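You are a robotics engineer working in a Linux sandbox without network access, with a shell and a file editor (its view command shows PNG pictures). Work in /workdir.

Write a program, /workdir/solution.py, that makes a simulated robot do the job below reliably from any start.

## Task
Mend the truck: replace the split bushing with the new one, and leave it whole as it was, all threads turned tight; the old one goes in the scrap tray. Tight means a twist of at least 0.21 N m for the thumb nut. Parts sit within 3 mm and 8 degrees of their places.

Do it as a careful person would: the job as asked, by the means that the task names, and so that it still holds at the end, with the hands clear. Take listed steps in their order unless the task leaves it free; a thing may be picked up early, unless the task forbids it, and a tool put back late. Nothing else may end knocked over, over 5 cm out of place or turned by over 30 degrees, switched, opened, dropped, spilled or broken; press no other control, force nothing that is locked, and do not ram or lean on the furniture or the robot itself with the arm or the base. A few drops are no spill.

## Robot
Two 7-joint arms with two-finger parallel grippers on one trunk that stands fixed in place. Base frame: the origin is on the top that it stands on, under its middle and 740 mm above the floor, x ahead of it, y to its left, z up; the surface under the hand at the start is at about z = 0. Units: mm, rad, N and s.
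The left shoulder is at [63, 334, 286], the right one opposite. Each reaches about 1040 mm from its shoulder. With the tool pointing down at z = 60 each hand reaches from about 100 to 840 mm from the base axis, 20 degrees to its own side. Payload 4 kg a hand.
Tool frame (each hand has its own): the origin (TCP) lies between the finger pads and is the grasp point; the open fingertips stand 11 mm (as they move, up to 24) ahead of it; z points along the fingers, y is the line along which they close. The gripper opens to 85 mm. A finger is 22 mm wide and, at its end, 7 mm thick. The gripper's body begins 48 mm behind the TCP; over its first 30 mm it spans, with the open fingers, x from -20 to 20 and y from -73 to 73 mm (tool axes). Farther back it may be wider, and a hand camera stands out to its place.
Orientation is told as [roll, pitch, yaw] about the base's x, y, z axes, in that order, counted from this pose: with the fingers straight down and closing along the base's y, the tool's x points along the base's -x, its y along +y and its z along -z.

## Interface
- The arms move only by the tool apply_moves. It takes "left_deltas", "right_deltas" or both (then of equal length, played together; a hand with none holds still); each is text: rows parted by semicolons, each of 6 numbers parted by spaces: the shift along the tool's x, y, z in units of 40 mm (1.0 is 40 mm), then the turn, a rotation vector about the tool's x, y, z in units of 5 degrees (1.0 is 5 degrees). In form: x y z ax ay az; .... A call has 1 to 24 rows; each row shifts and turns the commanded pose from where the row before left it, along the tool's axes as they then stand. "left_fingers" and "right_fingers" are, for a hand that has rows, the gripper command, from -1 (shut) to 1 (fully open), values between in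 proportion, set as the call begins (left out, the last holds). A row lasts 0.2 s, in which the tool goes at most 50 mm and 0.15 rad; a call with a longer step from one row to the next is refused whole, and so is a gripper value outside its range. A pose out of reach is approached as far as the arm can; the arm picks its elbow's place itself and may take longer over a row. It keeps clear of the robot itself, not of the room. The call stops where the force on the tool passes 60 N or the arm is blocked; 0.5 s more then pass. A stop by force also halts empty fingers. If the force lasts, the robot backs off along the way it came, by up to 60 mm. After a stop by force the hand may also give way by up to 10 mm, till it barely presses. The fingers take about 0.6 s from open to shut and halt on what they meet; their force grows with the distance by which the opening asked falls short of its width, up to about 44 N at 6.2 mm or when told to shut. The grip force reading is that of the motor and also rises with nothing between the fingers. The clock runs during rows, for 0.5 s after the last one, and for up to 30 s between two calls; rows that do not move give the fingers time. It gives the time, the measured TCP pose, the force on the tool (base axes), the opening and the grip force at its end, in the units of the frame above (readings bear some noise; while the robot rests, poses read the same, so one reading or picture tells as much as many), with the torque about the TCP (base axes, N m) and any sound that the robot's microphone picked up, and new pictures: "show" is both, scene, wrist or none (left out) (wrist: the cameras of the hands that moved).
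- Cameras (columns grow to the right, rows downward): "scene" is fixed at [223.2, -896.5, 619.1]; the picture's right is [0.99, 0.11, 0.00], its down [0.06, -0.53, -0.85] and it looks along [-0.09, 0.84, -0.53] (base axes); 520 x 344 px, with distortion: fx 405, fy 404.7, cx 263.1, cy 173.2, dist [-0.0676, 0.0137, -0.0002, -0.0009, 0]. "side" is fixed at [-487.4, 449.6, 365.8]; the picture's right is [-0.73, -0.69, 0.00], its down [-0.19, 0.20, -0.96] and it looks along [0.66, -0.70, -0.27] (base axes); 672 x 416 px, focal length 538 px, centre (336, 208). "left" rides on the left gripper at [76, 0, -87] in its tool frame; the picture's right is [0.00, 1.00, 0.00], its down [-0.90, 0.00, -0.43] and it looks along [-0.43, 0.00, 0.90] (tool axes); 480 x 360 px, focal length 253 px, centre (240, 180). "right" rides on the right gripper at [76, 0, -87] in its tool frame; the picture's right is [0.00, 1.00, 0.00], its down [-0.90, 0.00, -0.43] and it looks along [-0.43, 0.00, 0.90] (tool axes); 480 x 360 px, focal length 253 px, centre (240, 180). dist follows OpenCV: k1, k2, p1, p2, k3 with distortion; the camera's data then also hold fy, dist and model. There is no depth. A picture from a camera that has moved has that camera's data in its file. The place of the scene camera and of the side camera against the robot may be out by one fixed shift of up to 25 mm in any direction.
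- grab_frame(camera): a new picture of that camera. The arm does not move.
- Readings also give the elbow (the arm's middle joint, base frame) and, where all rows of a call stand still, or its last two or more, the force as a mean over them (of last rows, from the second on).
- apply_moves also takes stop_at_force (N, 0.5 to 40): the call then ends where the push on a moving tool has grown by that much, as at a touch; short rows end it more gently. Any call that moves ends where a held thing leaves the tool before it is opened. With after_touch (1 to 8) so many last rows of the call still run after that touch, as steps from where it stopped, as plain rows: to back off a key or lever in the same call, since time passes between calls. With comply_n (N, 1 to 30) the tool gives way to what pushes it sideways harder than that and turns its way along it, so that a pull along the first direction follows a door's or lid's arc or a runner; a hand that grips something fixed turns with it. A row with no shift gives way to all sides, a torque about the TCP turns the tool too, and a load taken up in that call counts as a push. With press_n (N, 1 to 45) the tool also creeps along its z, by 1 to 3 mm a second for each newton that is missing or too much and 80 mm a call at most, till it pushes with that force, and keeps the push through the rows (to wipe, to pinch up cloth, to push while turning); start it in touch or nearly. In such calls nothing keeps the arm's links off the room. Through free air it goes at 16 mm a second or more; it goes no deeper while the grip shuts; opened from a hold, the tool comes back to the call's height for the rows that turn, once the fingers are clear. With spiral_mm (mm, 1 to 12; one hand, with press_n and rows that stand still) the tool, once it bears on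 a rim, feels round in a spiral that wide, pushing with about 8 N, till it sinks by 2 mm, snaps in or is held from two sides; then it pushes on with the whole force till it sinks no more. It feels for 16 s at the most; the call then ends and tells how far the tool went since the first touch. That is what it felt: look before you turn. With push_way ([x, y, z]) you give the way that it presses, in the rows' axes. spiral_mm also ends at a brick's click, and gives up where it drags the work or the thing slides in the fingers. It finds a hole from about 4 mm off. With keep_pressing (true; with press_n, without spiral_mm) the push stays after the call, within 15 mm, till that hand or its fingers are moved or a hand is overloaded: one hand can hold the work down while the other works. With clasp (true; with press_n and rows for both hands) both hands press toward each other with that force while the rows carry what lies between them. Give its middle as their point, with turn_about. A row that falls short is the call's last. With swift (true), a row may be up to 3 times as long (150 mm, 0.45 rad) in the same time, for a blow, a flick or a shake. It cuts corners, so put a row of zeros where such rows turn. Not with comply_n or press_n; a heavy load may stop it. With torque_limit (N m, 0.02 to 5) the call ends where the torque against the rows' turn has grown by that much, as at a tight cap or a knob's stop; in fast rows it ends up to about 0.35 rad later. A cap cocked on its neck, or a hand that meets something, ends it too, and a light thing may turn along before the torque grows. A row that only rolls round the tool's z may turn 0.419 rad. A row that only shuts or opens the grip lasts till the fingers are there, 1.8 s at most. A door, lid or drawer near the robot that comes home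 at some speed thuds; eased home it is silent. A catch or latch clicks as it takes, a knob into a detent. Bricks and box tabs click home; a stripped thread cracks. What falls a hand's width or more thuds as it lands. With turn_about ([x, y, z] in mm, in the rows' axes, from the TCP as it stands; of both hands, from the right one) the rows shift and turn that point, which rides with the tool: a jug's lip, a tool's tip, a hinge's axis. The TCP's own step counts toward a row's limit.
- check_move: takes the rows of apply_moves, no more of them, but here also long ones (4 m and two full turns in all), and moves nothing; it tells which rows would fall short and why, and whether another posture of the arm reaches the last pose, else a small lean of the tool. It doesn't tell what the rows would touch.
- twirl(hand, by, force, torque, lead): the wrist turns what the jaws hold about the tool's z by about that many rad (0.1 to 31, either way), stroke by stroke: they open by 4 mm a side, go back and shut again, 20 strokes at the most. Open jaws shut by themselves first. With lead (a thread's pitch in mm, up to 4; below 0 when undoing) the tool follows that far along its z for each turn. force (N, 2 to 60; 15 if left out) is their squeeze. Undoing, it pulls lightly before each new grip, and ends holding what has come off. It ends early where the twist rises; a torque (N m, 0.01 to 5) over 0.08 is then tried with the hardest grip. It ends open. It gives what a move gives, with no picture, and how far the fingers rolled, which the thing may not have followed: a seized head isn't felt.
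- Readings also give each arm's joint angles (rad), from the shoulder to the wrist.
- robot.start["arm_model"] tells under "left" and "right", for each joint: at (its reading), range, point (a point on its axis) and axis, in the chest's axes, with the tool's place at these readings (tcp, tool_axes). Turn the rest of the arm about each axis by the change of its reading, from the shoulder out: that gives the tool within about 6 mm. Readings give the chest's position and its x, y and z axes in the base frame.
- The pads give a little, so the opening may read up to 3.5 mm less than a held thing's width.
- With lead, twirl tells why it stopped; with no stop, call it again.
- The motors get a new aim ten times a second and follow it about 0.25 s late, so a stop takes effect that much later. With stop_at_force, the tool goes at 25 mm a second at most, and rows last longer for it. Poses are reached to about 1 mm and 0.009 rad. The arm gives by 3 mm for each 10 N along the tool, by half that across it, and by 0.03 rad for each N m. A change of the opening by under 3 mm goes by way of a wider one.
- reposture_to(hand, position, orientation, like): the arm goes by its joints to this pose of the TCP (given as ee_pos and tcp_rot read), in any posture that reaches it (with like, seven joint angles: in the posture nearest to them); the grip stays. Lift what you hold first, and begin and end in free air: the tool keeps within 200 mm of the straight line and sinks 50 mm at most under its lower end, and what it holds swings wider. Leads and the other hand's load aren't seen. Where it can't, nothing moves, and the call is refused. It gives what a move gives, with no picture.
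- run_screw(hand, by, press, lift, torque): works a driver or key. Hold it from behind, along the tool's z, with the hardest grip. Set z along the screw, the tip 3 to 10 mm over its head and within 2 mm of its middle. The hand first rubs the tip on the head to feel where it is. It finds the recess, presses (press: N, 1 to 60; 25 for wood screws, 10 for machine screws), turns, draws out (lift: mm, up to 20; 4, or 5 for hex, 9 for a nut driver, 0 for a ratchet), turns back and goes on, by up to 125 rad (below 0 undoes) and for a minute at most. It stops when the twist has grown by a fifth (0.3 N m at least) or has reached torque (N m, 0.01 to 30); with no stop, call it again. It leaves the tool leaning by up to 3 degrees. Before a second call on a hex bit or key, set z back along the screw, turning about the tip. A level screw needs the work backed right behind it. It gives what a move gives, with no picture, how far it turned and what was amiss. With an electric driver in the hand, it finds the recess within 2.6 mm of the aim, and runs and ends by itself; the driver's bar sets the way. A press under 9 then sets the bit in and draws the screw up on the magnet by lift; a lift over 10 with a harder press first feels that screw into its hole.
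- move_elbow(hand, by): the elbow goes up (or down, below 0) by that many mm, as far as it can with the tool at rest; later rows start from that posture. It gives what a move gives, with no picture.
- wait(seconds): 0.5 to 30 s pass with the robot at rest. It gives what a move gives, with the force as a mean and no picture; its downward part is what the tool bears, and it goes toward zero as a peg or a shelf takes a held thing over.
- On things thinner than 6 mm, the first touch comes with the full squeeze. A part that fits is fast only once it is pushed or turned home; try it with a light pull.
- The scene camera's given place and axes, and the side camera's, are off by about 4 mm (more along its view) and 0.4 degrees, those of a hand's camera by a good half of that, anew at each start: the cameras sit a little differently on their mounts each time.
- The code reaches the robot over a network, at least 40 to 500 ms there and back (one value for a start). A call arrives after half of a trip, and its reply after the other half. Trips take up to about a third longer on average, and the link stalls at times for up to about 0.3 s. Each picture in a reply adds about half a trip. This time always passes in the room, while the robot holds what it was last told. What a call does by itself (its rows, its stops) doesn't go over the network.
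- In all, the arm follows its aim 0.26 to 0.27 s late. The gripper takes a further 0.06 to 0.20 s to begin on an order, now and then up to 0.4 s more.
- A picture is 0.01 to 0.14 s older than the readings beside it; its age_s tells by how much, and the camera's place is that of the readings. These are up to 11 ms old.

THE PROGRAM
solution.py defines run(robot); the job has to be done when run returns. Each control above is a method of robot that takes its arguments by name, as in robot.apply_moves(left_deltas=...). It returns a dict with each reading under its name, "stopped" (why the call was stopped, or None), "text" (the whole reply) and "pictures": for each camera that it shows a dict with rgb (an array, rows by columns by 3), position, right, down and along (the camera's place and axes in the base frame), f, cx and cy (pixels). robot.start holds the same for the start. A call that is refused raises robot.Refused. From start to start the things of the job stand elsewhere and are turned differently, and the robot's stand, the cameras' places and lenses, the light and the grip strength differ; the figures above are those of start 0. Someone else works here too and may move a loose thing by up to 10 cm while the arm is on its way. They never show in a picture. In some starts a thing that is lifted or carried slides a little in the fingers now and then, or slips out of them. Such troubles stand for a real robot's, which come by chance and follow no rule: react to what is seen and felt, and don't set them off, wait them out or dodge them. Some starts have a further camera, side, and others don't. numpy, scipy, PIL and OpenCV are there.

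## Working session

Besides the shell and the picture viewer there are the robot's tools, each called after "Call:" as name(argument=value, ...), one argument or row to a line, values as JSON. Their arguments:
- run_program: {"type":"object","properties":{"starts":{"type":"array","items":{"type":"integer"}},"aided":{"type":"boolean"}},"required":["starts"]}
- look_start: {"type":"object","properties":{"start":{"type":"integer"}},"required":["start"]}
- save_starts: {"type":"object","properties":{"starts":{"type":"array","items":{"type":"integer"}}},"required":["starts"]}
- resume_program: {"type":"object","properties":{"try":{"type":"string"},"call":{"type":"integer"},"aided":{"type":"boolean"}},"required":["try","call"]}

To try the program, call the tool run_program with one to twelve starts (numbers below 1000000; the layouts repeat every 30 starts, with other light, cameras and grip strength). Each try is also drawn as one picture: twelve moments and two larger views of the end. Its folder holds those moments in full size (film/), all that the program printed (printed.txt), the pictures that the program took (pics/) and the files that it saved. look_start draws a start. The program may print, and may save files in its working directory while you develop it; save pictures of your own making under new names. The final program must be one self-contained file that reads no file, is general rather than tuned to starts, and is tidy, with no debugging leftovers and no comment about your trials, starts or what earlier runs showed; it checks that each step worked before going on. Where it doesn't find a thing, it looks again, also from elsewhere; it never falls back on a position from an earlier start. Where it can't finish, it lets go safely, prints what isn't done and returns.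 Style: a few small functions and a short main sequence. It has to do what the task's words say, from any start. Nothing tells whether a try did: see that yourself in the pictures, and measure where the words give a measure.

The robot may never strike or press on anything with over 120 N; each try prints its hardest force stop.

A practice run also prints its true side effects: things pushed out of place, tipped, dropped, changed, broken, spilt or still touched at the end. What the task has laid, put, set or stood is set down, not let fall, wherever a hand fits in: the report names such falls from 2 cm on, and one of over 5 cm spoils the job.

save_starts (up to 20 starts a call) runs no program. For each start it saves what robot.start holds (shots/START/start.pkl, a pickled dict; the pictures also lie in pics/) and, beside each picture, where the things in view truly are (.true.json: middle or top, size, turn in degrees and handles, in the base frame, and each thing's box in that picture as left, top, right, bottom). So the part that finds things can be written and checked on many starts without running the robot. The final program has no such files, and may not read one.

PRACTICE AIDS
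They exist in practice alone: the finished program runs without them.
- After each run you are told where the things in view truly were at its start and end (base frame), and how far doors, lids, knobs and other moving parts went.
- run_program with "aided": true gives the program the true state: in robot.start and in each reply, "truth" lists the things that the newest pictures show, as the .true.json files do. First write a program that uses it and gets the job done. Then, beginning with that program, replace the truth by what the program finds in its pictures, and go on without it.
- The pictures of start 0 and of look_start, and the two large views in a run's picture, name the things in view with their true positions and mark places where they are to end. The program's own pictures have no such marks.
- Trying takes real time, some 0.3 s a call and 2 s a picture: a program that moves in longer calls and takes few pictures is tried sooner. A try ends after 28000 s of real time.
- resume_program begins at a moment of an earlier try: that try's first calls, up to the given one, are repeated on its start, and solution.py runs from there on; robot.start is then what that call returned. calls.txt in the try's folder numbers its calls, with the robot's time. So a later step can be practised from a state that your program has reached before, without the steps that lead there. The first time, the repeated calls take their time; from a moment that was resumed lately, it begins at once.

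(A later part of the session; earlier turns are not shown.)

```bash
cd /workdir && cat dev/tools.py dev/d1.py dev/d2.py dev/dims.py dev/dims3.py dev/layouts.py; python3 dev/layouts.py | head -70; nproc; free -g
```

```text
import json, math, glob, numpy as np, cv2
from PIL import Image
np.set_printoptions(suppress=True, precision=2, linewidth=200)
def load(png):
    p={k:(np.array(v) if isinstance(v,list) else v) for k,v in json.load(open(png[:-4]+'.json')).items()}
    p['rgb']=np.array(Image.open(png).convert('RGB')); return p
def proj(p,X):
    d=np.asarray(X,float)-p['position']; z=d@p['along']
    return np.stack([p['cx']+p['f']*(d@p['right'])/z, p['cy']+p['f']*(d@p['down'])/z],-1)
def back(p,uv,z):
    uv=np.asarray(uv,float)
    r=p['along']+((uv[...,:1]-p['cx'])*p['right']+(uv[...,1:]-p['cy'])*p['down'])/p['f']
    return p['position']+r*((z-p['position'][2])/r[...,2:])
def ortho(p,K,U,z,ur=(-70,100),vr=(-120,120),s=5,grid=10):
    """top view at height z in truck axes; u to the right, v up"""
    u=np.array([math.cos(U),math.sin(U),0]); v=np.array([-u[1],u[0],0])
    a,b=np.meshgrid(np.arange(ur[0],ur[1],1/s),np.arange(vr[1],vr[0],-1/s))
    X=np.array([K[0],K[1],z])+a[...,None]*u+b[...,None]*v
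    m=(proj(p,X)-0.5).astype(np.float32)
    im=cv2.remap(p['rgb'],m[...,0],m[...,1],cv2.INTER_CUBIC)
    for g in range(-200,200,grid):
        for k in range(-200,200,grid):
            x,y=int((g-ur[0])*s),int((vr[1]-k)*s)
            cv2.drawMarker(im,(x,y),(255,0,255) if g%50 or k%50 else (255,255,0),cv2.MARKER_CROSS,5)
    return im


def run(robot):
    t0 = _time.time()
    arms = {s: Arm(robot, s) for s in ("left", "right")}
    T = truths(robot.start)
    for side, wrist in (("left", (380, 20, 650)), ("right", (420, -440, 650))):
        a = arms[side]
        a.home = frame(np.r_[a.position[:2], max(a.position[2], 350)], a.pose[:3, :3])
        up = frame(a.home[:3, 3], attitude(0.35 if side == "right" else 0))
        a.move(up)
        R = attitude(0.35 if side == "right" else 0, 28 * DEG)
        a.go(frame(wrist + WRIST * R[:, 2], R), show="wrist"); T.update(truths(a.reply))
        a.move(up)
    K = np.array(T["thumb nut"]["centre"]); K[2] = 0
    a = arms["left" if K[1] > -200 else "right"]
    b = a.polar(frame(K, DOWN))[1]
    a.go(frame(K + 340 * UP, attitude(b + 45 * DEG)))
    for z, rolls in ((240, (45, 135, 225, 315)), (150, (315, 225, 135, 45))):
        for r in rolls:
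            a.go(frame(K + z * UP, attitude(b + r * DEG)), show="wrist"); T.update(truths(a.reply))
    for name, key, h in (("new bushing", "centre", 60), ("truck scrap", "top", 110)):
        if name not in T: continue
        P = np.array(T[name][key], float)
        c = []
        for lean in range(-30, 31, 10):
            for yaw in range(0, 360, 20):
                R = attitude(yaw * DEG, lean * DEG)
                g = frame(P + 3 * UP - TIPS * R[:, 2], R)
                if a.reaches(g) and a.reaches(shifted(g, 150 * UP)):
                    w = g[:3, 3] - WRIST * R[:, 2]
                    other = min(np.linalg.norm(w[:2] - q) for q in ([60, -a.shoulder[1]], [0, 0]))
                    cam = carry(g, [76, 0, -87])
                    c.append((abs(lean) + 5 * (lean < 0) + max(0, 200 - other) / 3 + np.linalg.norm(cam[:2] - K[:2] + 200 * way(0 if a.side == "left" else 0.785)[:2]) / 30, lean, yaw, g))
        c.sort(key=lambda x: x[0])
        for _, lean, yaw, g in c[:4]:
            poses = a.path(a.aim, shifted(g, 280 * UP), 45)
            poses = poses[::max(1, len(poses) // 12)] + [poses[-1], shifted(g, 150 * UP), shifted(g, 60 * UP), g]
            r = robot.check_move(**a.deltas([row_between(p, q) for p, q in zip(poses, poses[1:])]))
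            print(name, P, lean, yaw, {k: v for k, v in r.items() if k != "pictures"})
        _, lean, yaw, g = c[0]
        try:
            a.go(frame(np.r_[a.position[:2], 310], a.aim[:3, :3]))
            a.go(shifted(g, 280 * UP)); a.go(shifted(g, 150 * UP), show="wrist")
            a.move(shifted(g, (110 if name != "new bushing" else 105) * UP), show="both")
        except Trouble as e:
            print(e)
    print("real", t0 % 10000, _time.time() % 10000)


def swivel(a):
    w = a.position - WRIST * a.pose[:3, 2] - a.shoulder; w /= np.linalg.norm(w)
    e = np.array(a.reply[f"{a.side}_elbow"]) - a.shoulder
    side = np.cross(UP, w); side /= np.linalg.norm(side)
    return round(math.degrees(math.atan2(e @ side, e @ np.cross(w, side))))


def run(robot):
    T = truths(robot.start)
    if "thumb nut" not in T: T = truths(robot.grab_frame(camera="scene"))
    K = np.array(T["thumb nut"]["centre"]); K[2] = 0
    a = Arm(robot, "left" if K[1] > -200 else "right")
    b = a.polar(frame(K, DOWN))[1]
    a.go(frame(np.r_[a.position[:2], 340], a.pose[:3, :3]))
    a.go(frame(K + 340 * UP, attitude(b + 60 * DEG)))
    a.go(frame(K + 128 * UP, attitude(b + 60 * DEG)), width=40)
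    def roll(angle, rate):
        n = math.ceil(abs(angle) / rate); t = a.reply["time"]
        for i in range(0, n, 24):
            a.play([np.r_[0, 0, 0, 0, 0, angle / n]] * min(24, n - i))
        print("      ROLL", angle, rate, "swivel", swivel(a), "dt %.1f" % (a.reply["time"] - t))
    def elbow():
        t = a.reply["time"]; p = a.position
        a.read(robot.move_elbow(hand=a.side, by=300)); print("      ELBOW", swivel(a), a.position - p, a.joints, "dt %.1f" % (a.reply["time"] - t), a.reply["text"][-200:])
    for rate in (0.145, 0.25, 0.41):
        for i in range(2):
            roll(-4.2, rate); roll(4.2, rate)
        elbow()
    for d in (4.2, -4.2):
        q = a.joints.copy(); q[6] += d * (1 if a.side == "right" else -1)
        t = a.reply["time"]; tgt = a.aim @ step_of(np.r_[0, 0, 0, 0, 0, -d])
        try:
            a.read(robot.reposture_to(hand=a.side, position=tgt[:3, 3].tolist(), orientation=Rotation.from_matrix(tgt[:3, :3] @ DOWN).as_euler("xyz").tolist(), like=q.tolist()))
            a.aim = tgt
            print("      REPOSTURE", swivel(a), a.position, a.joints, "dt %.1f" % (a.reply["time"] - t), a.reply["text"][-300:])
        except robot.Refused as e:
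            print("refused", e)
    roll(-0.1, 0.1)
exec(open('/workdir/dev/lab.py').read())
def general(groups, make, P, S, reaches=(4,3,2,2,1.5,1.5,1.5)):
    """groups: list of (views, pose, leeway6, camkey). make(P)->shape."""
    keys=list(P); cams=sorted({g[3] for g in groups})
    x=np.r_[[P[k] for k in keys],np.zeros(6*len(cams)+6*len(groups))]
    sig=np.r_[[S.get(k,2.0) for k in keys],np.tile([2.3]*3+[0.004]*3,len(cams)),np.concatenate([g[2] for g in groups])]+1e-9
    x0=x.copy(); n=len(keys)
    def pts(x,gi,v,eye=None):
        vs,pose,_,ck=groups[gi]; c=n+6*cams.index(ck); o=n+6*len(cams)+6*gi
        v.pose=v.given@step_of(x[c:c+6]); p=pose@step_of(x[o:o+6])
        if eye is None: eye=carry(np.linalg.inv(p),v.pose[:3,3])
        out=[e(eye) for e in make(dict(zip(keys,x[:n])))]
        a,t=map(np.concatenate,zip(*out))
        px=v.project(carry(p,a)); return px,v.project(carry(p,a+0.1*t))-px,eye,[len(o[0]) for o in out]
    for reach in reaches:
        J=[];G=[];W=[];ID=[]
        for gi,g in enumerate(groups):
            c=n+6*cams.index(g[3]); o=n+6*len(cams)+6*gi
            for v in g[0]:
                px,al,eye,cnt=pts(x,gi,v); nr=al[:,::-1]*[1,-1]/(np.linalg.norm(al,axis=1,keepdims=True)+1e-9)
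                gap,w=nearest_edges(v,px,nr,reach); w=w*((px>3)&(px<[476,356])).all(1)
                j=np.zeros((len(px),len(x)))
                for k in list(range(n))+list(range(c,c+6))+list(range(o,o+6)):
                    y=x.copy(); y[k]+=1e-4*sig[k]; q=pts(y,gi,v,eye)[0]
                    if len(q)==len(px): j[:,k]=((q-px)*nr).sum(1)/1e-4
                J.append(j);G.append(gap);W.append(w);ID.append(np.repeat(np.arange(len(cnt)),cnt))
        J,G,W,ID=map(np.concatenate,(J,G,W,ID)); st=np.zeros(len(x))
        for _ in range(4):
            t=W/(1+((G-J@st)/(0.3*reach))**2)**2/(0.4*reach)**2
            st=np.linalg.solve(J.T@(t[:,None]*J)+np.eye(len(x)),J.T@(t*G)-(x-x0)/sig)
        x=x+st*sig
    print({k:round(v,2) for k,v in zip(keys,x)})
    print('inlier share per edge',[round(float(np.mean((W*(abs(G)<0.7))[ID==i])),2) if (ID==i).any() else None for i in range(ID.max()+1)])
    for i,c in enumerate(cams): e=x[n+6*i:n+6*i+6]; print(c,e[:3],e[3:]/DEG, 'raw',e.round(5).tolist())
    poses=[]
    for gi,g in enumerate(groups):
        o=n+6*len(cams)+6*gi; poses.append(g[1]@step_of(x[o:o+6])); print('  pose',x[o:o+3],x[o+3:o+6]/DEG)
        for v in g[0]: pts(x,gi,v)
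    return dict(zip(keys,x[:n])),poses
def hanger(p):
    s=[]
    for k in (-1,1):
        c=lambda v:(p['ua'],k*v,p['za'])
        s+=[barrel(c(80),c(104),p['Rw']),rim(c(p['Vi']),-k*Y,p['Ri'],True),rim(c(p['Vo']),k*Y,p['Ro']),barrel(c(69),c(72),p['Rh'])]
    return s
def truck(p):
    b=[(p['u0'],-p['vb'],p['zb']),(p['u0'],p['vb'],p['zb']),(p['u1'],p['vb'],p['zb']),(p['u1'],-p['vb'],p['zb'])]
    return hanger(p)+[rim((0,0,p['zn']),UP,p['Rn']),rim((0,0,p['zp']),UP,p['Rp'],True)]+[straight(b[i],b[i-1]) for i in range(4)]
P0=dict(ua=32,za=66.5,Rw=32.5,Vi=73,Ri=28.5,Vo=108,Ro=31,Rh=11,zn=95,Rn=15,zp=95,Rp=5,u0=-39,u1=89,vb=49,zb=18)
if __name__=='__main__':
    G=[]
    for r,K,U in (('012_start30',(140,-150),0),('012_start35',(275.7,-360.6),45),('012_start51',(140,-150),0),('012_start52',(140,-150),0)):
        V=[view(f) for f in pics(r)[2:]]; V=[v for v in V if v.pose[2,3]<335 and np.hypot(*(v.pose[:2,3]-K))<90 and v.pose[2,2]<-0.89 and v.pose[2,2]>-0.91]
        print(len(V)); G.append((V,frame((*K,0),turn(UP*U*DEG)),[1,1,0,0,0,0.01],r))
    P,poses=general(G,truck,P0,dict(zn=0.01),reaches=(6,6,4,3,2,2,1.5,1.5))
    tile([draw(G[1][0][i],truck(P),poses[1],s=3) for i in (0,4,5,6)]+[draw(G[0][0][i],truck(P),poses[0],s=3) for i in (1,6)],3,scale=0.65)
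exec(open('/workdir/dev/dims.py').read().split("if __name__")[0])
import pickle; P,err=pickle.load(open('dev/dims.pkl','rb'))
def vw(r,*n):
    V=[view(f'runs/{r:03d}_start23/pics/{i:03d}_right.png') for i in n]
    for v in V: v.given=v.given@step_of(err)
    return V
import builtins
src_=open('/workdir/dev/dims.py').read().split("if __name__")[0].replace("np.tile([2.3]*3+[0.004]*3","np.tile([0.3]*3+[0.001]*3"); exec(src_)
def H(p):
    s=[]
    for k in (-1,1):
        c=lambda v:(0,k*v,0)
        s+=[barrel(c(80),c(104),32.5),rim(c(P['Vi']),-k*Y,P['Ri'],True),rim(c(P['Vo']),k*Y,P['Ro']),barrel(c(67),c(70),P['Rh'])]
    return s+[rim((p['ur'],0,p['zr']),UP,p['Rr'],True),rim((p['ur'],0,p['zr']),UP,p['Rq'],True),straight((p['ut'],-9,p['zt']),(p['ut'],9,p['zt']))]
ax=lambda x,y,z,yaw,pitch: frame((x,y,z),turn(UP*yaw*DEG)@turn(Y*pitch*DEG))
G=[(vw(10,113,114,115)+vw(11,136),ax(435.1,-690.9,32.5,45.7,-25),[2,2,0.2,0.003,0.05,0.02],'a'),
   (vw(9,88,93),ax(369.5,-408.2,65,45,3),[1,1,2,0.02,0.05,0.02],'a'),
   (vw(11,162),ax(368.5,-409,71,46,-8),[2,2,2,0.02,0.05,0.02],'a'),
   (vw(10,104),ax(369.5,-408.2,124.5,45,3),[2,2,2,0.02,0.05,0.02],'a'),
   (vw(11,146),ax(369.5,-408.2,136,45,0),[2,2,2,0.02,0.05,0.02],'a')]
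Q,poses=general(G,H,dict(ur=-P['ua'],zr=-5.5,Rr=17.5,Rq=5.6,ut=26.5,zt=-1),dict(ur=0.1,zr=0.3),reaches=(8,8,6,6,4,3,2,2,1.5,1.5))
tile([draw(v,H(Q),p,s=2,box=(0,20,480,290),gain=1) for g,p in zip(G,poses) for v in g[0]],3,scale=0.8)
def part(p): return [rim((0,0,p['h']),UP,p['Rt']),rim((0,0,p['hh']),UP,p['Rh'],True),rim((0,0,p['b']),-UP,p['Rb'])]
ims=[]
for name,pos,V,p0 in (('nut',(299.3,-529.9,0),vw(9,62,74)+vw(11,200,180)+vw(10,116,117),dict(h=15,hh=16,Rt=14.5,Rh=5.5,b=1,Rb=14.5)),
    ('washer',(270.6,-570.3,0),vw(9,74,86)+vw(11,165,180),dict(h=6,hh=6,Rt=13.3,Rh=5.5,b=0,Rb=13.3)),
    ('cone',(320.4,-599.2,0),vw(9,86)+vw(11,165)+vw(10,115),dict(h=12,hh=12,Rt=10,Rh=5.5,b=0,Rb=12.5)),
    ('new',(379,-547,0),vw(10,116,117,119,123,127)+vw(9,86),dict(h=15,hh=15,Rt=12.3,Rh=5.5,b=0,Rb=12.3))):
    print(name); Q,poses=general([(V,frame(pos),[1,1,0,0,0,0],'a')],part,p0,dict(h=0.7,hh=0.3,b=0.5))
    ims+=[draw(v,part(Q),poses[0],s=5,pad=8) for v in V if len(outline(v,part(Q),poses[0])[0])]
tile(ims,7,out='viz/t.png',scale=0.7)
import json,glob,pickle,numpy as np,math
L={}
for s in range(30):
    T={}
    for f in glob.glob(f'shots/{s}/pics/*.true.json'):
        d=json.load(open(f))
        if isinstance(d,dict): d=d.get('things',d)
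        for t in d: T[t['name']]=t
    st=pickle.load(open(f'shots/{s}/start.pkl','rb'))
    L[s]=(T,st)
if __name__=='__main__':
    print(json.dumps(list(L[6][0].values()))[:5000])
    for s,(T,st) in L.items():
        print(s,{k:[round(x) for x in (v.get('centre') or v.get('top'))]+[v.get('yaw')] for k,v in T.items() if not any(w in k for w in('washer','cone','split','hanger'))}, 'L',st['left_ee_pos'],'R',st['right_ee_pos'])
[{"name": "new bushing", "centre": [412.0, -555.0, 8.0], "size": [25.0, 24.0, 15.0], "yaw": 170.0, "tilt": 0, "foot_top_z": [0.0, 15.0]}, {"name": "wheel hanger", "centre": [293.0, -344.0, 67.0], "size": [222.0, 83.0, 66.0], "yaw": -45.0, "tilt": 0, "foot_top_z": [34.0, 99.0]}, {"name": "cone bushing", "centre": [276.0, -361.0, 67.0], "size": [25.0, 24.0, 12.0], "yaw": -45.0, "tilt": 0, "foot_top_z": [61.0, 73.0]}, {"name": "thick washer", "centre": [276.0, -361.0, 76.0], "size": [27.0, 26.0, 6.0], "yaw": -45.0, "tilt": 0, "foot_top_z": [73.0, 79.0]}, {"name": "thumb nut", "centre": [276.0, -361.0, 87.0], "size": [30.0, 29.0, 16.0], "yaw": -45.0, "tilt": 0, "foot_top_z": [79.0, 95.0]}, {"name": "split bushing", "centre": [276.0, -361.0, 48.0], "size": [25.0, 24.0, 15.0], "yaw": -45.0, "tilt": 0, "foot_top_z": [40.0, 55.0]}, {"name": "truck scrap", "top": [28.0, -141.0, 4.0], "size": [104.0, 84.0], "yaw": -45.0}, {"name": "leaflet", "centre": [538.0, -54.0, 133.0], "size": [420.0, 193.0, 265.0], "yaw": -46.0, "tilt": 0, "foot_top_z": [0.0, 265.0], "box": [110, 0, 480, 360]}, {"name": "peg board", "centre": [537.0, -594.0, 11.0], "size": [140.0, 140.0, 21.0], "yaw": -45.0, "tilt": 0, "foot_top_z": [0.0, 21.0]}, {"name": "sun stick", "centre": [262.0, 106.0, 9.0], "size": [74.0, 34.0, 18.0], "yaw": -134.0, "tilt": 0, "foot_top_z": [0.0, 18.0]}]
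0 {'new bushing': [31, -220, 8, 78.0], 'thumb nut': [140, -150, 87, -90.0], 'truck scrap': [120, 180, 4, -90.0], 'leaflet': [478, -199, 133, -73.0], 'sun stick': [460, 190, 9, -179.0], 'peg board': [160, -500, 11, -90.0]} L [540.3, -57.8, 305.4] R [414.3, -474.5, 356.1]
1 {'new bushing': [257, -289, 8, -90.0], 'thumb nut': [140, -150, 87, -90.0], 'truck scrap': [120, 180, 4, -90.0], 'leaflet': [462, -243, 133, -86.0], 'peg board': [160, -500, 11, -90.0], 'sun stick': [460, 190, 9, -179.0]} L [540.7, -53.2, 315.5] R [416.5, -626.7, 280.6]
2 {'new bushing': [290, -262, 8, 157.0], 'thumb nut': [140, -150, 87, -90.0], 'truck scrap': [120, 180, 4, -90.0], 'leaflet': [475, -262, 133, -74.0], 'peg board': [160, -500, 11, -90.0], 'sun stick': [460, 190, 9, -179.0]} L [456.8, -53.0, 362.6] R [371.0, -489.2, 354.4]
3 {'new bushing': [422, -604, 18, 107.0], 'thumb nut': [276, -361, 87, -45.0], 'truck scrap': [28, -141, 4, -45.0], 'leaflet': [453, -138, 133, -59.0], 'peg board': [407, -597, 11, -44.0], 'sun stick': [262, 106, 9, -134.0]} L [459.2, -21.0, 369.4] R [395.6, -613.4, 329.1]
4 {'new bushing': [507, -648, 18, 177.0], 'thumb nut': [276, -361, 87, -45.0], 'leaflet': [411, -156, 133, -51.0], 'peg board': [506, -682, 11, -80.0]} L [456.5, -54.9, 387.5] R [369.4, -506.4, 383.6]
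5 {'new bushing': [398, -257, 8, 34.0], 'thumb nut': [276, -361, 87, -45.0], 'truck scrap': [28, -141, 4, -45.0], 'leaflet': [523, -157, 133, -39.0], 'peg board': [537, -594, 11, -45.0]} L [455.6, -62.5, 382.5] R [419.6, -466.1, 317.2]
6 {'new bushing': [412, -555, 8, 170.0], 'thumb nut': [276, -361, 87, -45.0], 'truck scrap': [28, -141, 4, -45.0], 'leaflet': [538, -54, 133, -46.0], 'peg board': [537, -594, 11, -45.0], 'sun stick': [262, 106, 9, -134.0]} L [540.3, -56.8, 307.0] R [410.3, -474.1, 360.5]
7 {'new bushing': [393, -313, 8, -118.0], 'thumb nut': [276, -361, 87, -45.0], 'truck scrap': [28, -141, 4, -45.0], 'peg board': [537, -594, 11, -45.0], 'leaflet': [528, -229, 133, -38.0], 'sun stick': [262, 106, 9, -134.0]} L [543.0, -15.3, 284.6] R [460.0, -595.1, 281.6]
8 {'new bushing': [671, -582, 18, -107.0], 'thumb nut': [346, -431, 87, -45.0], 'truck scrap': [99, -212, 4, -45.0], 'leaflet': [529, -226, 133, -63.0], 'sun stick': [332, 35, 9, -134.0], 'peg board': [675, -584, 11, -15.0]} L [458.8, -34.2, 387.5] R [413.6, -516.7, 353.6]
9 {'new bushing': [404, -565, 8, 103.0], 'thumb nut': [276, -361, 87, -45.0], 'truck scrap': [28, -141, 4, -45.0], 'leaflet': [589, -226, 133, -38.0], 'peg board': [537, -594, 11, -45.0], 'sun stick': [262, 106, 9, -134.0]} L [543.1, -10.2, 307.5] R [417.5, -467.7, 370.6]
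10 {'new bushing': [451, -450, 8, 178.0], 'thumb nut': [276, -361, 87, -45.0], 'truck scrap': [28, -141, 4, -45.0], 'leaflet': [455, -149, 133, -48.0], 'peg board': [537, -594, 11, -45.0], 'sun stick': [262, 106, 9, -134.0]} L [459.3, -20.5, 369.3] R [419.7, -634.2, 315.3]
11 {'new bushing': [466, -375, 8, -59.0], 'thumb nut': [276, -361, 87, -45.0], 'truck scrap': [28, -141, 4, -45.0], 'leaflet': [401, -113, 133, -47.0], 'peg board': [537, -594, 11, -45.0], 'sun stick': [262, 106, 9, -134.0]} L [452.9, -79.3, 340.0] R [416.0, -627.3, 330.6]
12 {'new bushing': [390, -525, 8, 167.0], 'thumb nut': [311, -396, 87, -45.0], 'truck scrap': [64, -177, 4, -45.0], 'peg board': [573, -629, 11, -45.0], 'leaflet': [524, -280, 133, -42.0], 'sun stick': [297, 71, 9, -134.0]} L [454.7, -69.1, 387.8] R [435.5, -613.5, 294.1]
13 {'new bushing': [402, -551, 8, -90.0], 'thumb nut': [276, -361, 87, -45.0], 'truck scrap': [28, -141, 4, -45.0], 'leaflet': [541, -155, 133, -48.0], 'peg board': [537, -594, 11, -45.0], 'sun stick': [262, 106, 9, -134.0]} L [543.2, -19.0, 313.2] R [417.9, -505.7, 325.5]
14 {'new bushing': [501, -612, 18, -57.0], 'thumb nut': [346, -431, 87, -45.0], 'truck scrap': [99, -212, 4, -45.0], 'leaflet': [559, -229, 133, -53.0], 'peg board': [460, -643, 11, -29.0], 'sun stick': [332, 35, 9, -134.0]} L [540.7, -53.4, 311.3] R [474.7, -489.0, 305.6]
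15 {'new bushing': [445, -431, 8, 104.0], 'thumb nut': [276, -361, 87, -45.0], 'truck scrap': [28, -141, 4, -45.0], 'leaflet': [445, -123, 133, -48.0], 'peg board': [537, -594, 11, -45.0], 'sun stick': [262, 106, 9, -134.0]} L [455.7, -62.0, 364.4] R [456.6, -508.8, 342.8]
16 {'new bushing': [569, -433, 18, -15.0], 'thumb nut': [276, -361, 87, -45.0], 'truck scrap': [28, -141, 4, -45.0], 'leaflet': [389, -139, 133, -45.0], 'peg board': [611, -499, 11, -24.0], 'sun stick': [262, 106, 9, -134.0]} L [540.3, -56.9, 295.6] R [408.0, -435.8, 353.4]
17 {'new bushing': [437, -526, 8, -138.0], 'thumb nut': [276, -361, 87, -45.0], 'truck scrap': [28, -141, 4, -45.0], 'leaflet': [512, -123, 133, -29.0], 'peg board': [537, -594, 11, -45.0], 'sun stick': [262, 106, 9, -134.0]} L [453.1, -77.5, 363.6] R [461.4, -552.2, 295.3]
18 {'new bushing': [434, -452, 8, -147.0], 'thumb nut': [276, -361, 87, -45.0], 'peg board': [537, -594, 11, -45.0], 'leaflet': [464, -140, 133, -36.0], 'sun stick': [262, 106, 9, -134.0]} L [459.8, -4.0, 387.9] R [434.8, -609.2, 279.9]
19 {'new bushing': [407, -621, 18, -113.0], 'thumb nut': [276, -361, 87, -45.0], 'truck scrap': [28, -141, 4, -45.0], 'leaflet': [578, -190, 133, -60.0], 'peg board': [407, -631, 11, -51.0], 'sun stick': [262, 106, 9, -134.0]} L [539.3, -65.0, 287.1] R [403.6, -479.9, 339.6]
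20 {'new bushing': [263, -175, 8, -157.0], 'thumb nut': [140, -150, 87, -90.0], 'truck scrap': [120, 180, 4, -90.0], 'leaflet': [445, -265, 133, -90.0], 'sun stick': [460, 190, 9, -179.0], 'peg board': [160, -500, 11, -90.0]} L [543.3, -0.9, 299.8] R [403.8, -491.2, 290.7]
21 {'new bushing': [190, -355, 8, 15.0], 'thumb nut': [140, -150, 87, -90.0], 'truck scrap': [120, 180, 4, -90.0], 'leaflet': [466, -223, 133, -78.0], 'sun stick': [460, 190, 9, -179.0], 'peg board': [160, -500, 11, -90.0]} L [454.0, -73.1, 361.5] R [485.1, -551.3, 297.6]
22 {'new bushing': [211, -436, 18, 8.0], 'thumb nut': [140, -150, 87, -90.0], 'truck scrap': [120, 180, 4, -90.0], 'leaflet': [489, -159, 133, -93.0], 'peg board': [196, -502, 11, -99.0], 'sun stick': [460, 190, 9, -179.0]} L [458.6, -36.2, 387.5] R [463.2, -549.0, 316.9]
23 {'new bushing': [379, -547, 8, -90.0], 'thumb nut': [346, -431, 87, -45.0], 'truck scrap': [99, -212, 4, -45.0], 'leaflet': [600, -295, 133, -33.0], 'sun stick': [332, 35, 9, -134.0], 'peg board': [608, -665, 11, -45.0]} L [459.6, -17.0, 387.9] R [385.2, -494.5, 340.1]
24 {'new bushing': [356, -525, 8, -68.0], 'thumb nut': [276, -361, 87, -45.0], 'truck scrap': [28, -141, 4, -45.0], 'leaflet': [555, -175, 133, -36.0], 'peg board': [537, -594, 11, -45.0], 'sun stick': [262, 106, 9, -134.0]} L [543.4, -5.9, 294.4] R [467.0, -600.2, 293.8]
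25 {'new bushing': [435, -553, 8, -26.0], 'thumb nut': [311, -396, 87, -45.0], 'truck scrap': [64, -177, 4, -45.0], 'leaflet': [510, -138, 133, -54.0], 'peg board': [573, -629, 11, -45.0], 'sun stick': [297, 71, 9, -134.0]} L [543.0, -24.6, 318.4] R [417.0, -605.2, 299.3]
26 {'new bushing': [490, -725, 8, -26.0], 'thumb nut': [311, -396, 87, -45.0], 'truck scrap': [64, -177, 4, -45.0], 'leaflet': [529, -225, 133, -61.0], 'sun stick': [297, 71, 9, -134.0], 'peg board': [573, -629, 11, -45.0]} L [541.5, -43.5, 304.0] R [418.9, -448.9, 375.7]
27 {'new bushing': [460, -322, 8, -157.0], 'thumb nut': [276, -361, 87, -45.0], 'truck scrap': [28, -141, 4, -45.0], 'leaflet': [489, -108, 133, -40.0], 'peg board': [537, -594, 11, -45.0], 'sun stick': [262, 106, 9, -134.0]} L [452.8, -80.2, 289.2] R [395.5, -486.8, 332.4]
28 {'new bushing': [26, -144, 8, 157.0], 'thumb nut': [140, -150, 87, -90.0], 'truck scrap': [120, 180, 4, -90.0], 'leaflet': [500, -224, 133, -103.0], 'sun stick': [460, 190, 9, -179.0], 'peg board': [160, -500, 11, -90.0]} L [541.3, -47.6, 288.4] R [401.2, -593.2, 355.0]
29 {'new bushing': [365, -525, 8, -67.0], 'thumb nut': [276, -361, 87, -45.0], 'truck scrap': [28, -141, 4, -45.0], 'leaflet': [383, -123, 133, -47.0], 'peg board': [537, -594, 11, -45.0], 'sun stick': [262, 106, 9, -134.0]} L [541.8, -38.1, 310.0] R [463.6, -501.4, 285.5]
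2
               total        used        free      shared  buff/cache   available
Mem:               3           0           3           0           0           3
Swap:              0           0           0
```

```bash
cd /workdir && cat dev/base.py dev/e6.py dev/e7.py dev/e8.py; ls runs/012_start30 runs/012_start30/pics; cat shots/0/pics/000_scene.true.json 2>/dev/null | head -c 3000; ls shots/0 shots/0/pics
```

```text
import math, pickle, time
import cv2
import numpy as np
from scipy.spatial.transform import Rotation as Rot
np.set_printoptions(suppress=True, precision=2, linewidth=200)

DOWN = np.diag([-1.0, 1.0, -1.0])
UP = np.array([0.0, 0.0, 1.0])
WRIST = 310.0
STILL = np.zeros(6)
TAU = 2 * math.pi


def turn(v):
    return Rot.from_rotvec(v).as_matrix()


def way(a):
    return np.array([math.cos(a), math.sin(a), 0.0])


def attitude(yaw, lean=0.0):
    return turn(UP * yaw) @ turn([0, lean, 0]) @ DOWN


def split(rot):
    axis = np.cross(-UP, rot[:, 2])
    s = np.linalg.norm(axis)
    tilt = axis / s * math.atan2(s, -rot[2, 2]) if s > 1e-9 else np.zeros(3)
    level = turn(-tilt) @ rot
    return math.atan2(-level[1, 0], -level[0, 0]), tilt


class Trouble(Exception):
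    pass


class Arm:
    def __init__(self, robot, side):
        self.robot, self.side = robot, side
        self.shoulder = np.array([60.0, 330.0 if side == "left" else -330.0, 286.0])
        self.take(robot.start)
        self.aim = (self.pos, self.rot)

    def take(self, reply):
        self.reply = reply
        read = lambda key: np.array(reply[f"{self.side}_{key}"], float)
        self.pos, self.width = read("ee_pos"), float(read("width"))
        self.rot = Rot.from_euler("xyz", read("tcp_rot")).as_matrix() @ DOWN
        self.joints, self.torque = read("joint angles"), read("torque")
        self.force = read("mean force" if f"{self.side}_mean force" in reply else "ft_force")
        self.elbow = read("elbow")
        return reply

    def polar(self, pos, rot):
        w = pos - WRIST * rot[:, 2] - self.shoulder
        bearing = math.atan2(w[1], w[0])
        yaw, tilt = split(rot)
        return np.r_[math.hypot(w[0], w[1]), bearing, w[2], (yaw - bearing) % TAU, tilt]

    def unpolar(self, p):
        rot = turn(p[4:]) @ attitude(p[1] + p[3])
        return self.shoulder + p[0] * way(p[1]) + p[2] * UP + WRIST * rot[:, 2], rot

    def path(self, pos, rot, step=45.0, start=None):
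        p0, r0 = start or self.aim
        a, b = self.polar(p0, r0), self.polar(pos, rot)
        if start is None:
            wound = math.pi + self.joints[6] * (1 if self.side == "right" else -1)
            a[3] += TAU * round((wound - a[3]) / TAU)
        far = max(np.linalg.norm(pos - p0) / step, abs(b[3] + b[1] - a[3] - a[1]) / 0.14)
        n = max(1, math.ceil(far))
        while True:
            poses = [self.unpolar(a + (b - a) * i / n) for i in range(n + 1)]
            rows = [np.r_[r.T @ (q - p), Rot.from_matrix(r.T @ s).as_rotvec()]
                    for (p, r), (q, s) in zip(poses, poses[1:])]
            if all(np.linalg.norm(r[:3]) <= step + 0.01 and np.linalg.norm(r[3:]) < 0.145 for r in rows):
                return rows
            n += 1

    @staticmethod
    def text(rows):
        unit = np.r_[[40.0] * 3, [math.radians(5)] * 3]
        return "; ".join(" ".join(f"{v:.6f}" for v in r / unit) for r in rows)

    def play(self, rows, width=None, tag="", **options):
        options[f"{self.side}_deltas"] = self.text(rows)
        if width is not None:
            options[f"{self.side}_fingers"] = min(width, 85) / 42.5 - 1
        reply = self.take(self.robot.apply_moves(**options))
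        pos, rot = self.aim
        for row in rows:
            pos, rot = pos + rot @ row[:3], rot @ turn(row[3:])
        self.fell_short = "approached as far" in reply["text"] or "short" in reply["text"]
        extra = [l for l in reply["text"].split("\n") if not l.startswith(("left_", "right_", "chest", "time", self.side + " joints allow"))]
        print(f"{reply['time']:6.1f} {tag:6s} {self.side[0]} at {self.pos} err {self.pos - pos} yaw {math.degrees(split(self.rot)[0]):.1f} F {self.force} T {self.torque} w {self.width} q {self.joints}", extra or "")
        if reply["stopped"] or self.fell_short or "press_n" in options or "comply_n" in options:
            pos, rot = self.pos, self.rot
        self.aim = (pos, rot)
        return reply

    def go(self, pos, rot=None, step=45.0, **options):
        pos = np.array(pos, float)
        rot = self.aim[1] if rot is None else rot
        rows = self.path(pos, rot, step)
        for i in range(0, len(rows), 24):
            reply = self.play(rows[i:i + 24], tag="go", **options)
            if reply["stopped"] or self.fell_short:
                break
        if "stop_at_force" not in options and np.linalg.norm(self.pos - pos) > 5:
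            raise Trouble("did not arrive")
        return reply

    def nudge(self, shift, n=1, tag="nudge", **options):
        return self.play([np.r_[self.aim[1].T @ np.array(shift, float) / n, 0, 0, 0]] * n, tag=tag, **options)

    def settle(self, pos, within=0.45, tries=4):
        for i in range(tries):
            miss = pos - self.pos
            if np.linalg.norm(miss[:2]) < within and abs(miss[2]) < 0.7:
                break
            self.nudge(miss * 0.8, tag="settle")

    def fingers(self, width):
        return self.play([STILL], width=width, tag="grip")

    def look(self):
        return self.robot.grab_frame(camera=self.side)


def truth(reply):
    return {t["name"]: t for t in reply.get("truth", [])}


def true(arm, *names):
    for n in names:
        t = truth(arm.reply).get(n)
        print("      TRUE", n, t and (t["centre"], t["yaw"], t["tilt"], t["foot_top_z"]))
def roll(h, angle, rate, extra=(), **kw):
    n = math.ceil(abs(angle) / rate)
    return h.play([np.array([0, 0, 0, 0, 0, angle / n])] * n + list(extra), tag="roll", **kw)

def run(robot):
    h = Arm(robot, "right")
    K = np.array([346.4, -431.3, 0]); U = math.radians(45); u = way(U); v = way(U + math.pi / 2)
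    R = attitude(U - 0.0)
    S = np.array([300, -530, 0.])
    up = lambda z: z * UP
    def park(s, z):
        h.go(s + up(140), R); h.go(s + up(z + 5), R)
        h.nudge([0, 0, -12], n=10, stop_at_force=2, tag="down"); h.fingers(h.width + 14); h.go(s + up(70), R, show="wrist")
    park(S, 30); true(h, "thumb nut")
    h.go(S + up(140), R)
    for name, z, s in (("thick washer", 74.0, np.array([270, -570, 0.])), ("cone bushing", 62.5, np.array([320, -600, 0.]))):
        h.go(K + up(140), R); h.go(K + up(z + 23.7), R, step=25)
        h.fingers(0)
        h.go(K + up(140), R, step=12, show="wrist"); true(h, name)
        park(s, 24); true(h, name); h.go(s + up(140), R)
    G = K + 56.5 * u
    h.go(G + up(140), R, width=34, show="wrist"); h.go(G + up(100), R); h.settle(G + up(100))
    h.go(G + up(56 + 23.9), R, step=3, stop_at_force=4); true(h, "wheel hanger")
    h.fingers(0); true(h, "wheel hanger")
    h.play([STILL] * 3, show="wrist")
    h.go(G + up(90), R, step=3); h.play([STILL] * 3); true(h, "wheel hanger")
    h.go(G + up(135), R, step=8); h.play([STILL] * 3, show="both"); true(h, "wheel hanger")
    h.go(G + up(170), R, show="both"); true(h, "wheel hanger")
    robot.grab_frame(camera="side")
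    P = np.array([463, -661, 0.])
    h.go(P + up(170), R, step=30); true(h, "wheel hanger")
    h.go(P + up(56), R, step=30); h.nudge([0, 0, -20], n=20, stop_at_force=2, tag="down"); true(h, "wheel hanger")
    h.play([STILL] * 3, show="wrist")
    h.fingers(36); true(h, "wheel hanger")
    h.play([STILL] * 5, show="wrist"); true(h, "wheel hanger")
    h.nudge([0, 0, 45], n=4, show="both"); true(h, "wheel hanger")
    h.go(P + up(170), R, show="wrist", width=40); true(h, "wheel hanger")
    h.go(K + up(150), R, show="wrist")
    h.go(K + 50 * u + up(130), attitude(U, 0.3), show="wrist")
    h.go(K + up(130), R)
    h.go(K + up(100), R, show="wrist")
    h.go(K + up(42 + 23.9), R, step=15); h.fingers(0); h.play([STILL] * 3, show="wrist"); true(h, "split bushing")
    h.go(K + up(130), R, step=8, show="wrist"); true(h, "split bushing")
    # test the insertion with an offset
    h.go(K + 2.5 * u + up(125), R)
    h.nudge([0, 0, -14], n=14, stop_at_force=2, tag="down", show="wrist"); true(h, "split bushing")
    h.play([STILL] * 3, press_n=6, spiral_mm=5, tag="spiral", show="wrist"); true(h, "split bushing")
    h.play([STILL] * 3)
def roll(h, angle, rate, extra=(), **kw):
    n = math.ceil(abs(angle) / rate)
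    return h.play([np.array([0, 0, 0, 0, 0, angle / n])] * n + list(extra), tag="roll", **kw)

def run(robot):
    h = Arm(robot, "right")
    K = np.array([346.4, -431.3, 0]); U = math.radians(45); u = way(U); v = way(U + math.pi / 2)
    R = attitude(U - 0.0)
    up = lambda z: z * UP
    G = K + 59 * u
    h.go(G + up(100), R); h.settle(G + up(100))
    h.go(G + up(53 + 23.9), R, step=3, stop_at_force=4); true(h, "wheel hanger")
    h.fingers(0); true(h, "wheel hanger")
    h.play([STILL] * 3, show="wrist")
    h.go(G + up(90), R, step=3); h.play([STILL] * 3); true(h, "wheel hanger")
    h.go(G + up(135), R, step=8); h.play([STILL] * 3, show="both"); true(h, "wheel hanger")
    h.go(G + up(170), R, show="both"); true(h, "wheel hanger")
    robot.grab_frame(camera="side")
    P = np.array([463, -661, 0.])
    h.go(P + up(170), R, step=30); true(h, "wheel hanger")
    h.go(P + up(56), R, step=30); h.nudge([0, 0, -20], n=20, stop_at_force=2, tag="down"); true(h, "wheel hanger")
    h.play([STILL] * 3, show="wrist")
    h.fingers(36); true(h, "wheel hanger")
    h.play([STILL] * 5, show="wrist"); true(h, "wheel hanger")
    h.nudge([0, 0, 45], n=4, show="both"); true(h, "wheel hanger")
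    h.go(P + up(170), R, show="wrist", width=40); true(h, "wheel hanger")
    h.go(K + up(150), R, show="wrist")
    h.go(K + 50 * u + up(130), attitude(U, 0.3), show="wrist")
    h.go(K + up(130), R)
    h.go(K + up(100), R, show="wrist")
    h.go(K + up(42 + 23.9), R, step=15); h.fingers(0); h.play([STILL] * 3, show="wrist"); true(h, "split bushing")
    h.go(K + up(130), R, step=8, show="wrist"); true(h, "split bushing")
    # test the insertion with an offset
    h.go(K + 2.5 * u + up(125), R)
    h.nudge([0, 0, -14], n=14, stop_at_force=2, tag="down", show="wrist"); true(h, "split bushing")
    h.play([STILL] * 3, press_n=6, spiral_mm=5, tag="spiral", show="wrist"); true(h, "split bushing")
    h.play([STILL] * 3)
def roll(h, angle, rate, extra=(), **kw):
    n = math.ceil(abs(angle) / rate)
    return h.play([np.array([0, 0, 0, 0, 0, angle / n])] * n + list(extra), tag="roll", **kw)

def run(robot):
    h = Arm(robot, "right")
    K = np.array([346.4, -431.3, 0]); U = math.radians(45); u = way(U); v = way(U + math.pi / 2)
    R = attitude(U)
    up = lambda z: z * UP
    h.fingers(38); h.go(K + up(140), R)
    L = math.radians(12.5); P = math.radians(25)
    def grip_pose(axle, yaw, pitch):
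        rot = attitude(yaw, L - pitch)
        return axle - rot @ np.array([26.0, 0, 0]) - rot[:, 2] * 4, rot
    axle = np.array([435.1, -690.9, 32.5])
    p, r = grip_pose(axle, math.radians(45.7), P)
    h.go(p + up(90), r); h.go(p - r[:, 2] * 35, r, show="wrist"); h.settle(p - r[:, 2] * 35)
    h.go(p, r, step=4, stop_at_force=4); true(h, "wheel hanger")
    h.fingers(0); true(h, "wheel hanger")
    h.go(p + up(30), r, step=10); true(h, "wheel hanger")
    p, r = grip_pose(K + 32 * u + up(66.5), U, 0)
    h.go(np.r_[h.pos[:2], 150], r, show="wrist"); true(h, "wheel hanger")
    h.go(p + up(70), r, step=30, show="wrist"); true(h, "wheel hanger")
    h.go(p + up(45) + 4 * v, r)
    h.nudge([0, 0, -10], n=10, stop_at_force=2, tag="down", show="wrist"); true(h, "wheel hanger")
    for i in range(4):
        h.nudge([0, 0, -0.7]); h.play([STILL] * 3); true(h, "wheel hanger")
    h.play([STILL] * 3, press_n=6, spiral_mm=5, tag="spiral", show="wrist"); true(h, "wheel hanger")
    h.play([STILL] * 3)
    h.fingers(36); true(h, "wheel hanger")
    h.go(h.pos - r[:, 2] * 50, r, show="wrist"); true(h, "wheel hanger")
    h.go(K + up(140), R, width=42)
    for name, s, seat in (("cone bushing", np.array([320.4, -599.2, 0.]), 61), ("thick washer", np.array([270.6, -570.3, 0.]), 73), ("thumb nut", np.array([299.3, -529.9, 0.]), 79)):
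        z = 31.3 if name == "thumb nut" else 24.7
        h.go(s + up(140), R); h.go(s + up(50), R, show="wrist"); h.settle(s + up(50)); h.go(s + up(z), R, step=12)
        h.fingers(0)
        h.go(s + up(130), R, show="wrist"); h.go(K + up(130), R); h.go(K + up(z + 98), R); h.settle(K + up(z + 98)); h.play([STILL], show="wrist"); true(h, name)
        h.nudge([0, 0, -8], n=8, stop_at_force=2, tag="down"); true(h, name)
        h.play([STILL] * 3, press_n=5, spiral_mm=4, tag="spiral"); true(h, name)
        if name != "thumb nut":
            h.fingers(42); h.go(K + up(140), R, show="wrist"); true(h, name)
    h.fingers(40)
    h.go(K + up(h.pos[2]), R)
    for i in range(12):
        roll(h, -4.4, [0.2, 0.25, 0.3, 0.41][min(i, 3)])
        h.fingers(0)
        h.nudge([0, 0, -1.05])
        r = roll(h, 4.4, 0.41 if i < 7 else 0.15, torque_limit=0.1); true(h, "thumb nut")
        if r["stopped"]:
            break
        h.fingers(40)
    for i in range(30):
        roll(h, 0.06, 0.06, [STILL] * 2); true(h, "thumb nut")
        if "crack" in h.reply["text"]: break
runs/012_start30:
calls.txt
film
film.png
pics
printed.txt
solution.py

runs/012_start30/pics:
000_left.json
000_left.png
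000_right.json
000_right.png
000_scene.json
000_scene.png
000_side.json
000_side.png
002_left.json
002_left.png
006_right.json
006_right.png
010_left.json
010_left.png
011_left.json
011_left.png
012_left.json
012_left.png
014_left.json
014_left.png
015_left.json
015_left.png
016_left.json
016_left.png
018_left.json
018_left.png
019_left.json
019_left.png
021_left.json
021_left.png
029_left.json
029_left.png
030_left.json
030_left.png
032_left.json
032_left.png
041_left.json
041_left.png
042_left.json
042_left.png
042_scene.json
042_scene.png
{"time_s": 0.0, "things": [{"name": "new bushing", "centre": [31.0, -220.0, 8.0], "size": [25.0, 24.0, 15.0], "yaw": 78.0, "tilt": 0, "foot_top_z": [0.0, 15.0]}, {"name": "wheel hanger", "centre": [164.0, -150.0, 67.0], "size": [222.0, 83.0, 66.0], "yaw": -90.0, "tilt": 0, "foot_top_z": [34.0, 99.0], "box": [259, 161, 298, 239]}, {"name": "cone bushing", "centre": [140.0, -150.0, 67.0], "size": [25.0, 24.0, 12.0], "yaw": -90.0, "tilt": 0, "foot_top_z": [61.0, 73.0], "box": [261, 196, 272, 201]}, {"name": "thick washer", "centre": [140.0, -150.0, 76.0], "size": [27.0, 26.0, 6.0], "yaw": -90.0, "tilt": 0, "foot_top_z": [73.0, 79.0], "box": [261, 191, 272, 197]}, {"name": "thumb nut", "centre": [140.0, -150.0, 87.0], "size": [30.0, 29.0, 16.0], "yaw": -90.0, "tilt": 0, "foot_top_z": [79.0, 95.0], "box": [260, 182, 273, 194]}, {"name": "split bushing", "centre": [140.0, -150.0, 48.0], "size": [25.0, 24.0, 15.0], "yaw": -90.0, "tilt": 0, "foot_top_z": [40.0, 55.0], "box": [261, 204, 272, 209]}, {"name": "truck scrap", "top": [120.0, 180.0, 4.0], "size": [104.0, 84.0], "yaw": -90.0}, {"name": "leaflet", "centre": [478.0, -199.0, 133.0], "size": [420.0, 193.0, 265.0], "yaw": -73.0, "tilt": 0, "foot_top_z": [0.0, 265.0], "box": [343, 98, 528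, 330]}, {"name": "sun stick", "centre": [460.0, 190.0, 9.0], "size": [74.0, 34.0, 18.0], "yaw": -179.0, "tilt": 0, "foot_top_z": [0.0, 18.0]}, {"name": "peg board", "centre": [160.0, -500.0, 11.0], "size": [140.0, 140.0, 21.0], "yaw": -90.0, "tilt": 0, "foot_top_z": [0.0, 21.0], "box": [211, 310, 300, 353]}]}shots/0:
pics
start.pkl

shots/0/pics:
000_left.json
000_left.png
000_left.true.json
000_right.json
000_right.png
000_right.true.json
000_scene.json
000_scene.png
000_scene.true.json
000_side.json
000_side.png
000_side.true.json
```

View /workdir/start0/pics/000_scene.png

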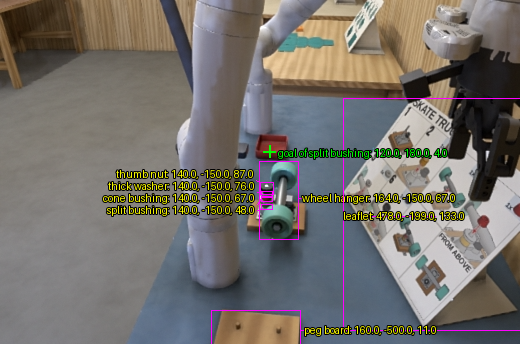

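```bash
cd /workdir && python3 dev/sheet.py viz/s.png 4 0.9 $(for r in 30 35 51 52; do echo runs/012_start$r/pics/000_left.png runs/012_start$r/pics/000_right.png runs/012_start$r/pics/002_left.png runs/012_start$r/pics/006_right.png; done) ; cat dev/sheet.py
```

```text
import sys, glob, numpy as np
from PIL import Image, ImageDraw
def sheet(files, out, cols=3, scale=1.0, crop=None):
    ims=[]
    for f in files:
        im=Image.open(f).convert('RGB')
        if crop: im=im.crop(crop)
        im=im.resize((int(im.width*scale),int(im.height*scale)),Image.BICUBIC)
        ImageDraw.Draw(im).text((4,4),'/'.join(f.split('/')[-3::2]),fill=(255,255,0))
        ims.append(im)
    w=max(i.width for i in ims); h=max(i.height for i in ims)
    rows=(len(ims)+cols-1)//cols
    S=Image.new('RGB',(w*cols,h*rows))
    for k,im in enumerate(ims): S.paste(im,((k%cols)*w,(k//cols)*h))
    S.save(out)
if __name__=='__main__':
    out,cols,scale=sys.argv[1],int(sys.argv[2]),float(sys.argv[3])
    a=sys.argv[4:]
    crop=None
    if ',' in a[0]: crop=tuple(map(int,a[0].split(','))); a=a[1:]
    sheet(a,out,cols,scale,crop)Traceback (most recent call last):
  File "/workdir/dev/sheet.py", line 21, in <module>
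    sheet(a,out,cols,scale,crop)
    ~~~~~^^^^^^^^^^^^^^^^^^^^^^^
  File "/workdir/dev/sheet.py", line 6, in sheet
    im=Image.open(f).convert('RGB')
       ~~~~~~~~~~^^^
    fp = builtins.open(filename, "rb")
FileNotFoundError: [Errno 2] No such file or directory: 'runs/012_start35/pics/006_right.png'
```

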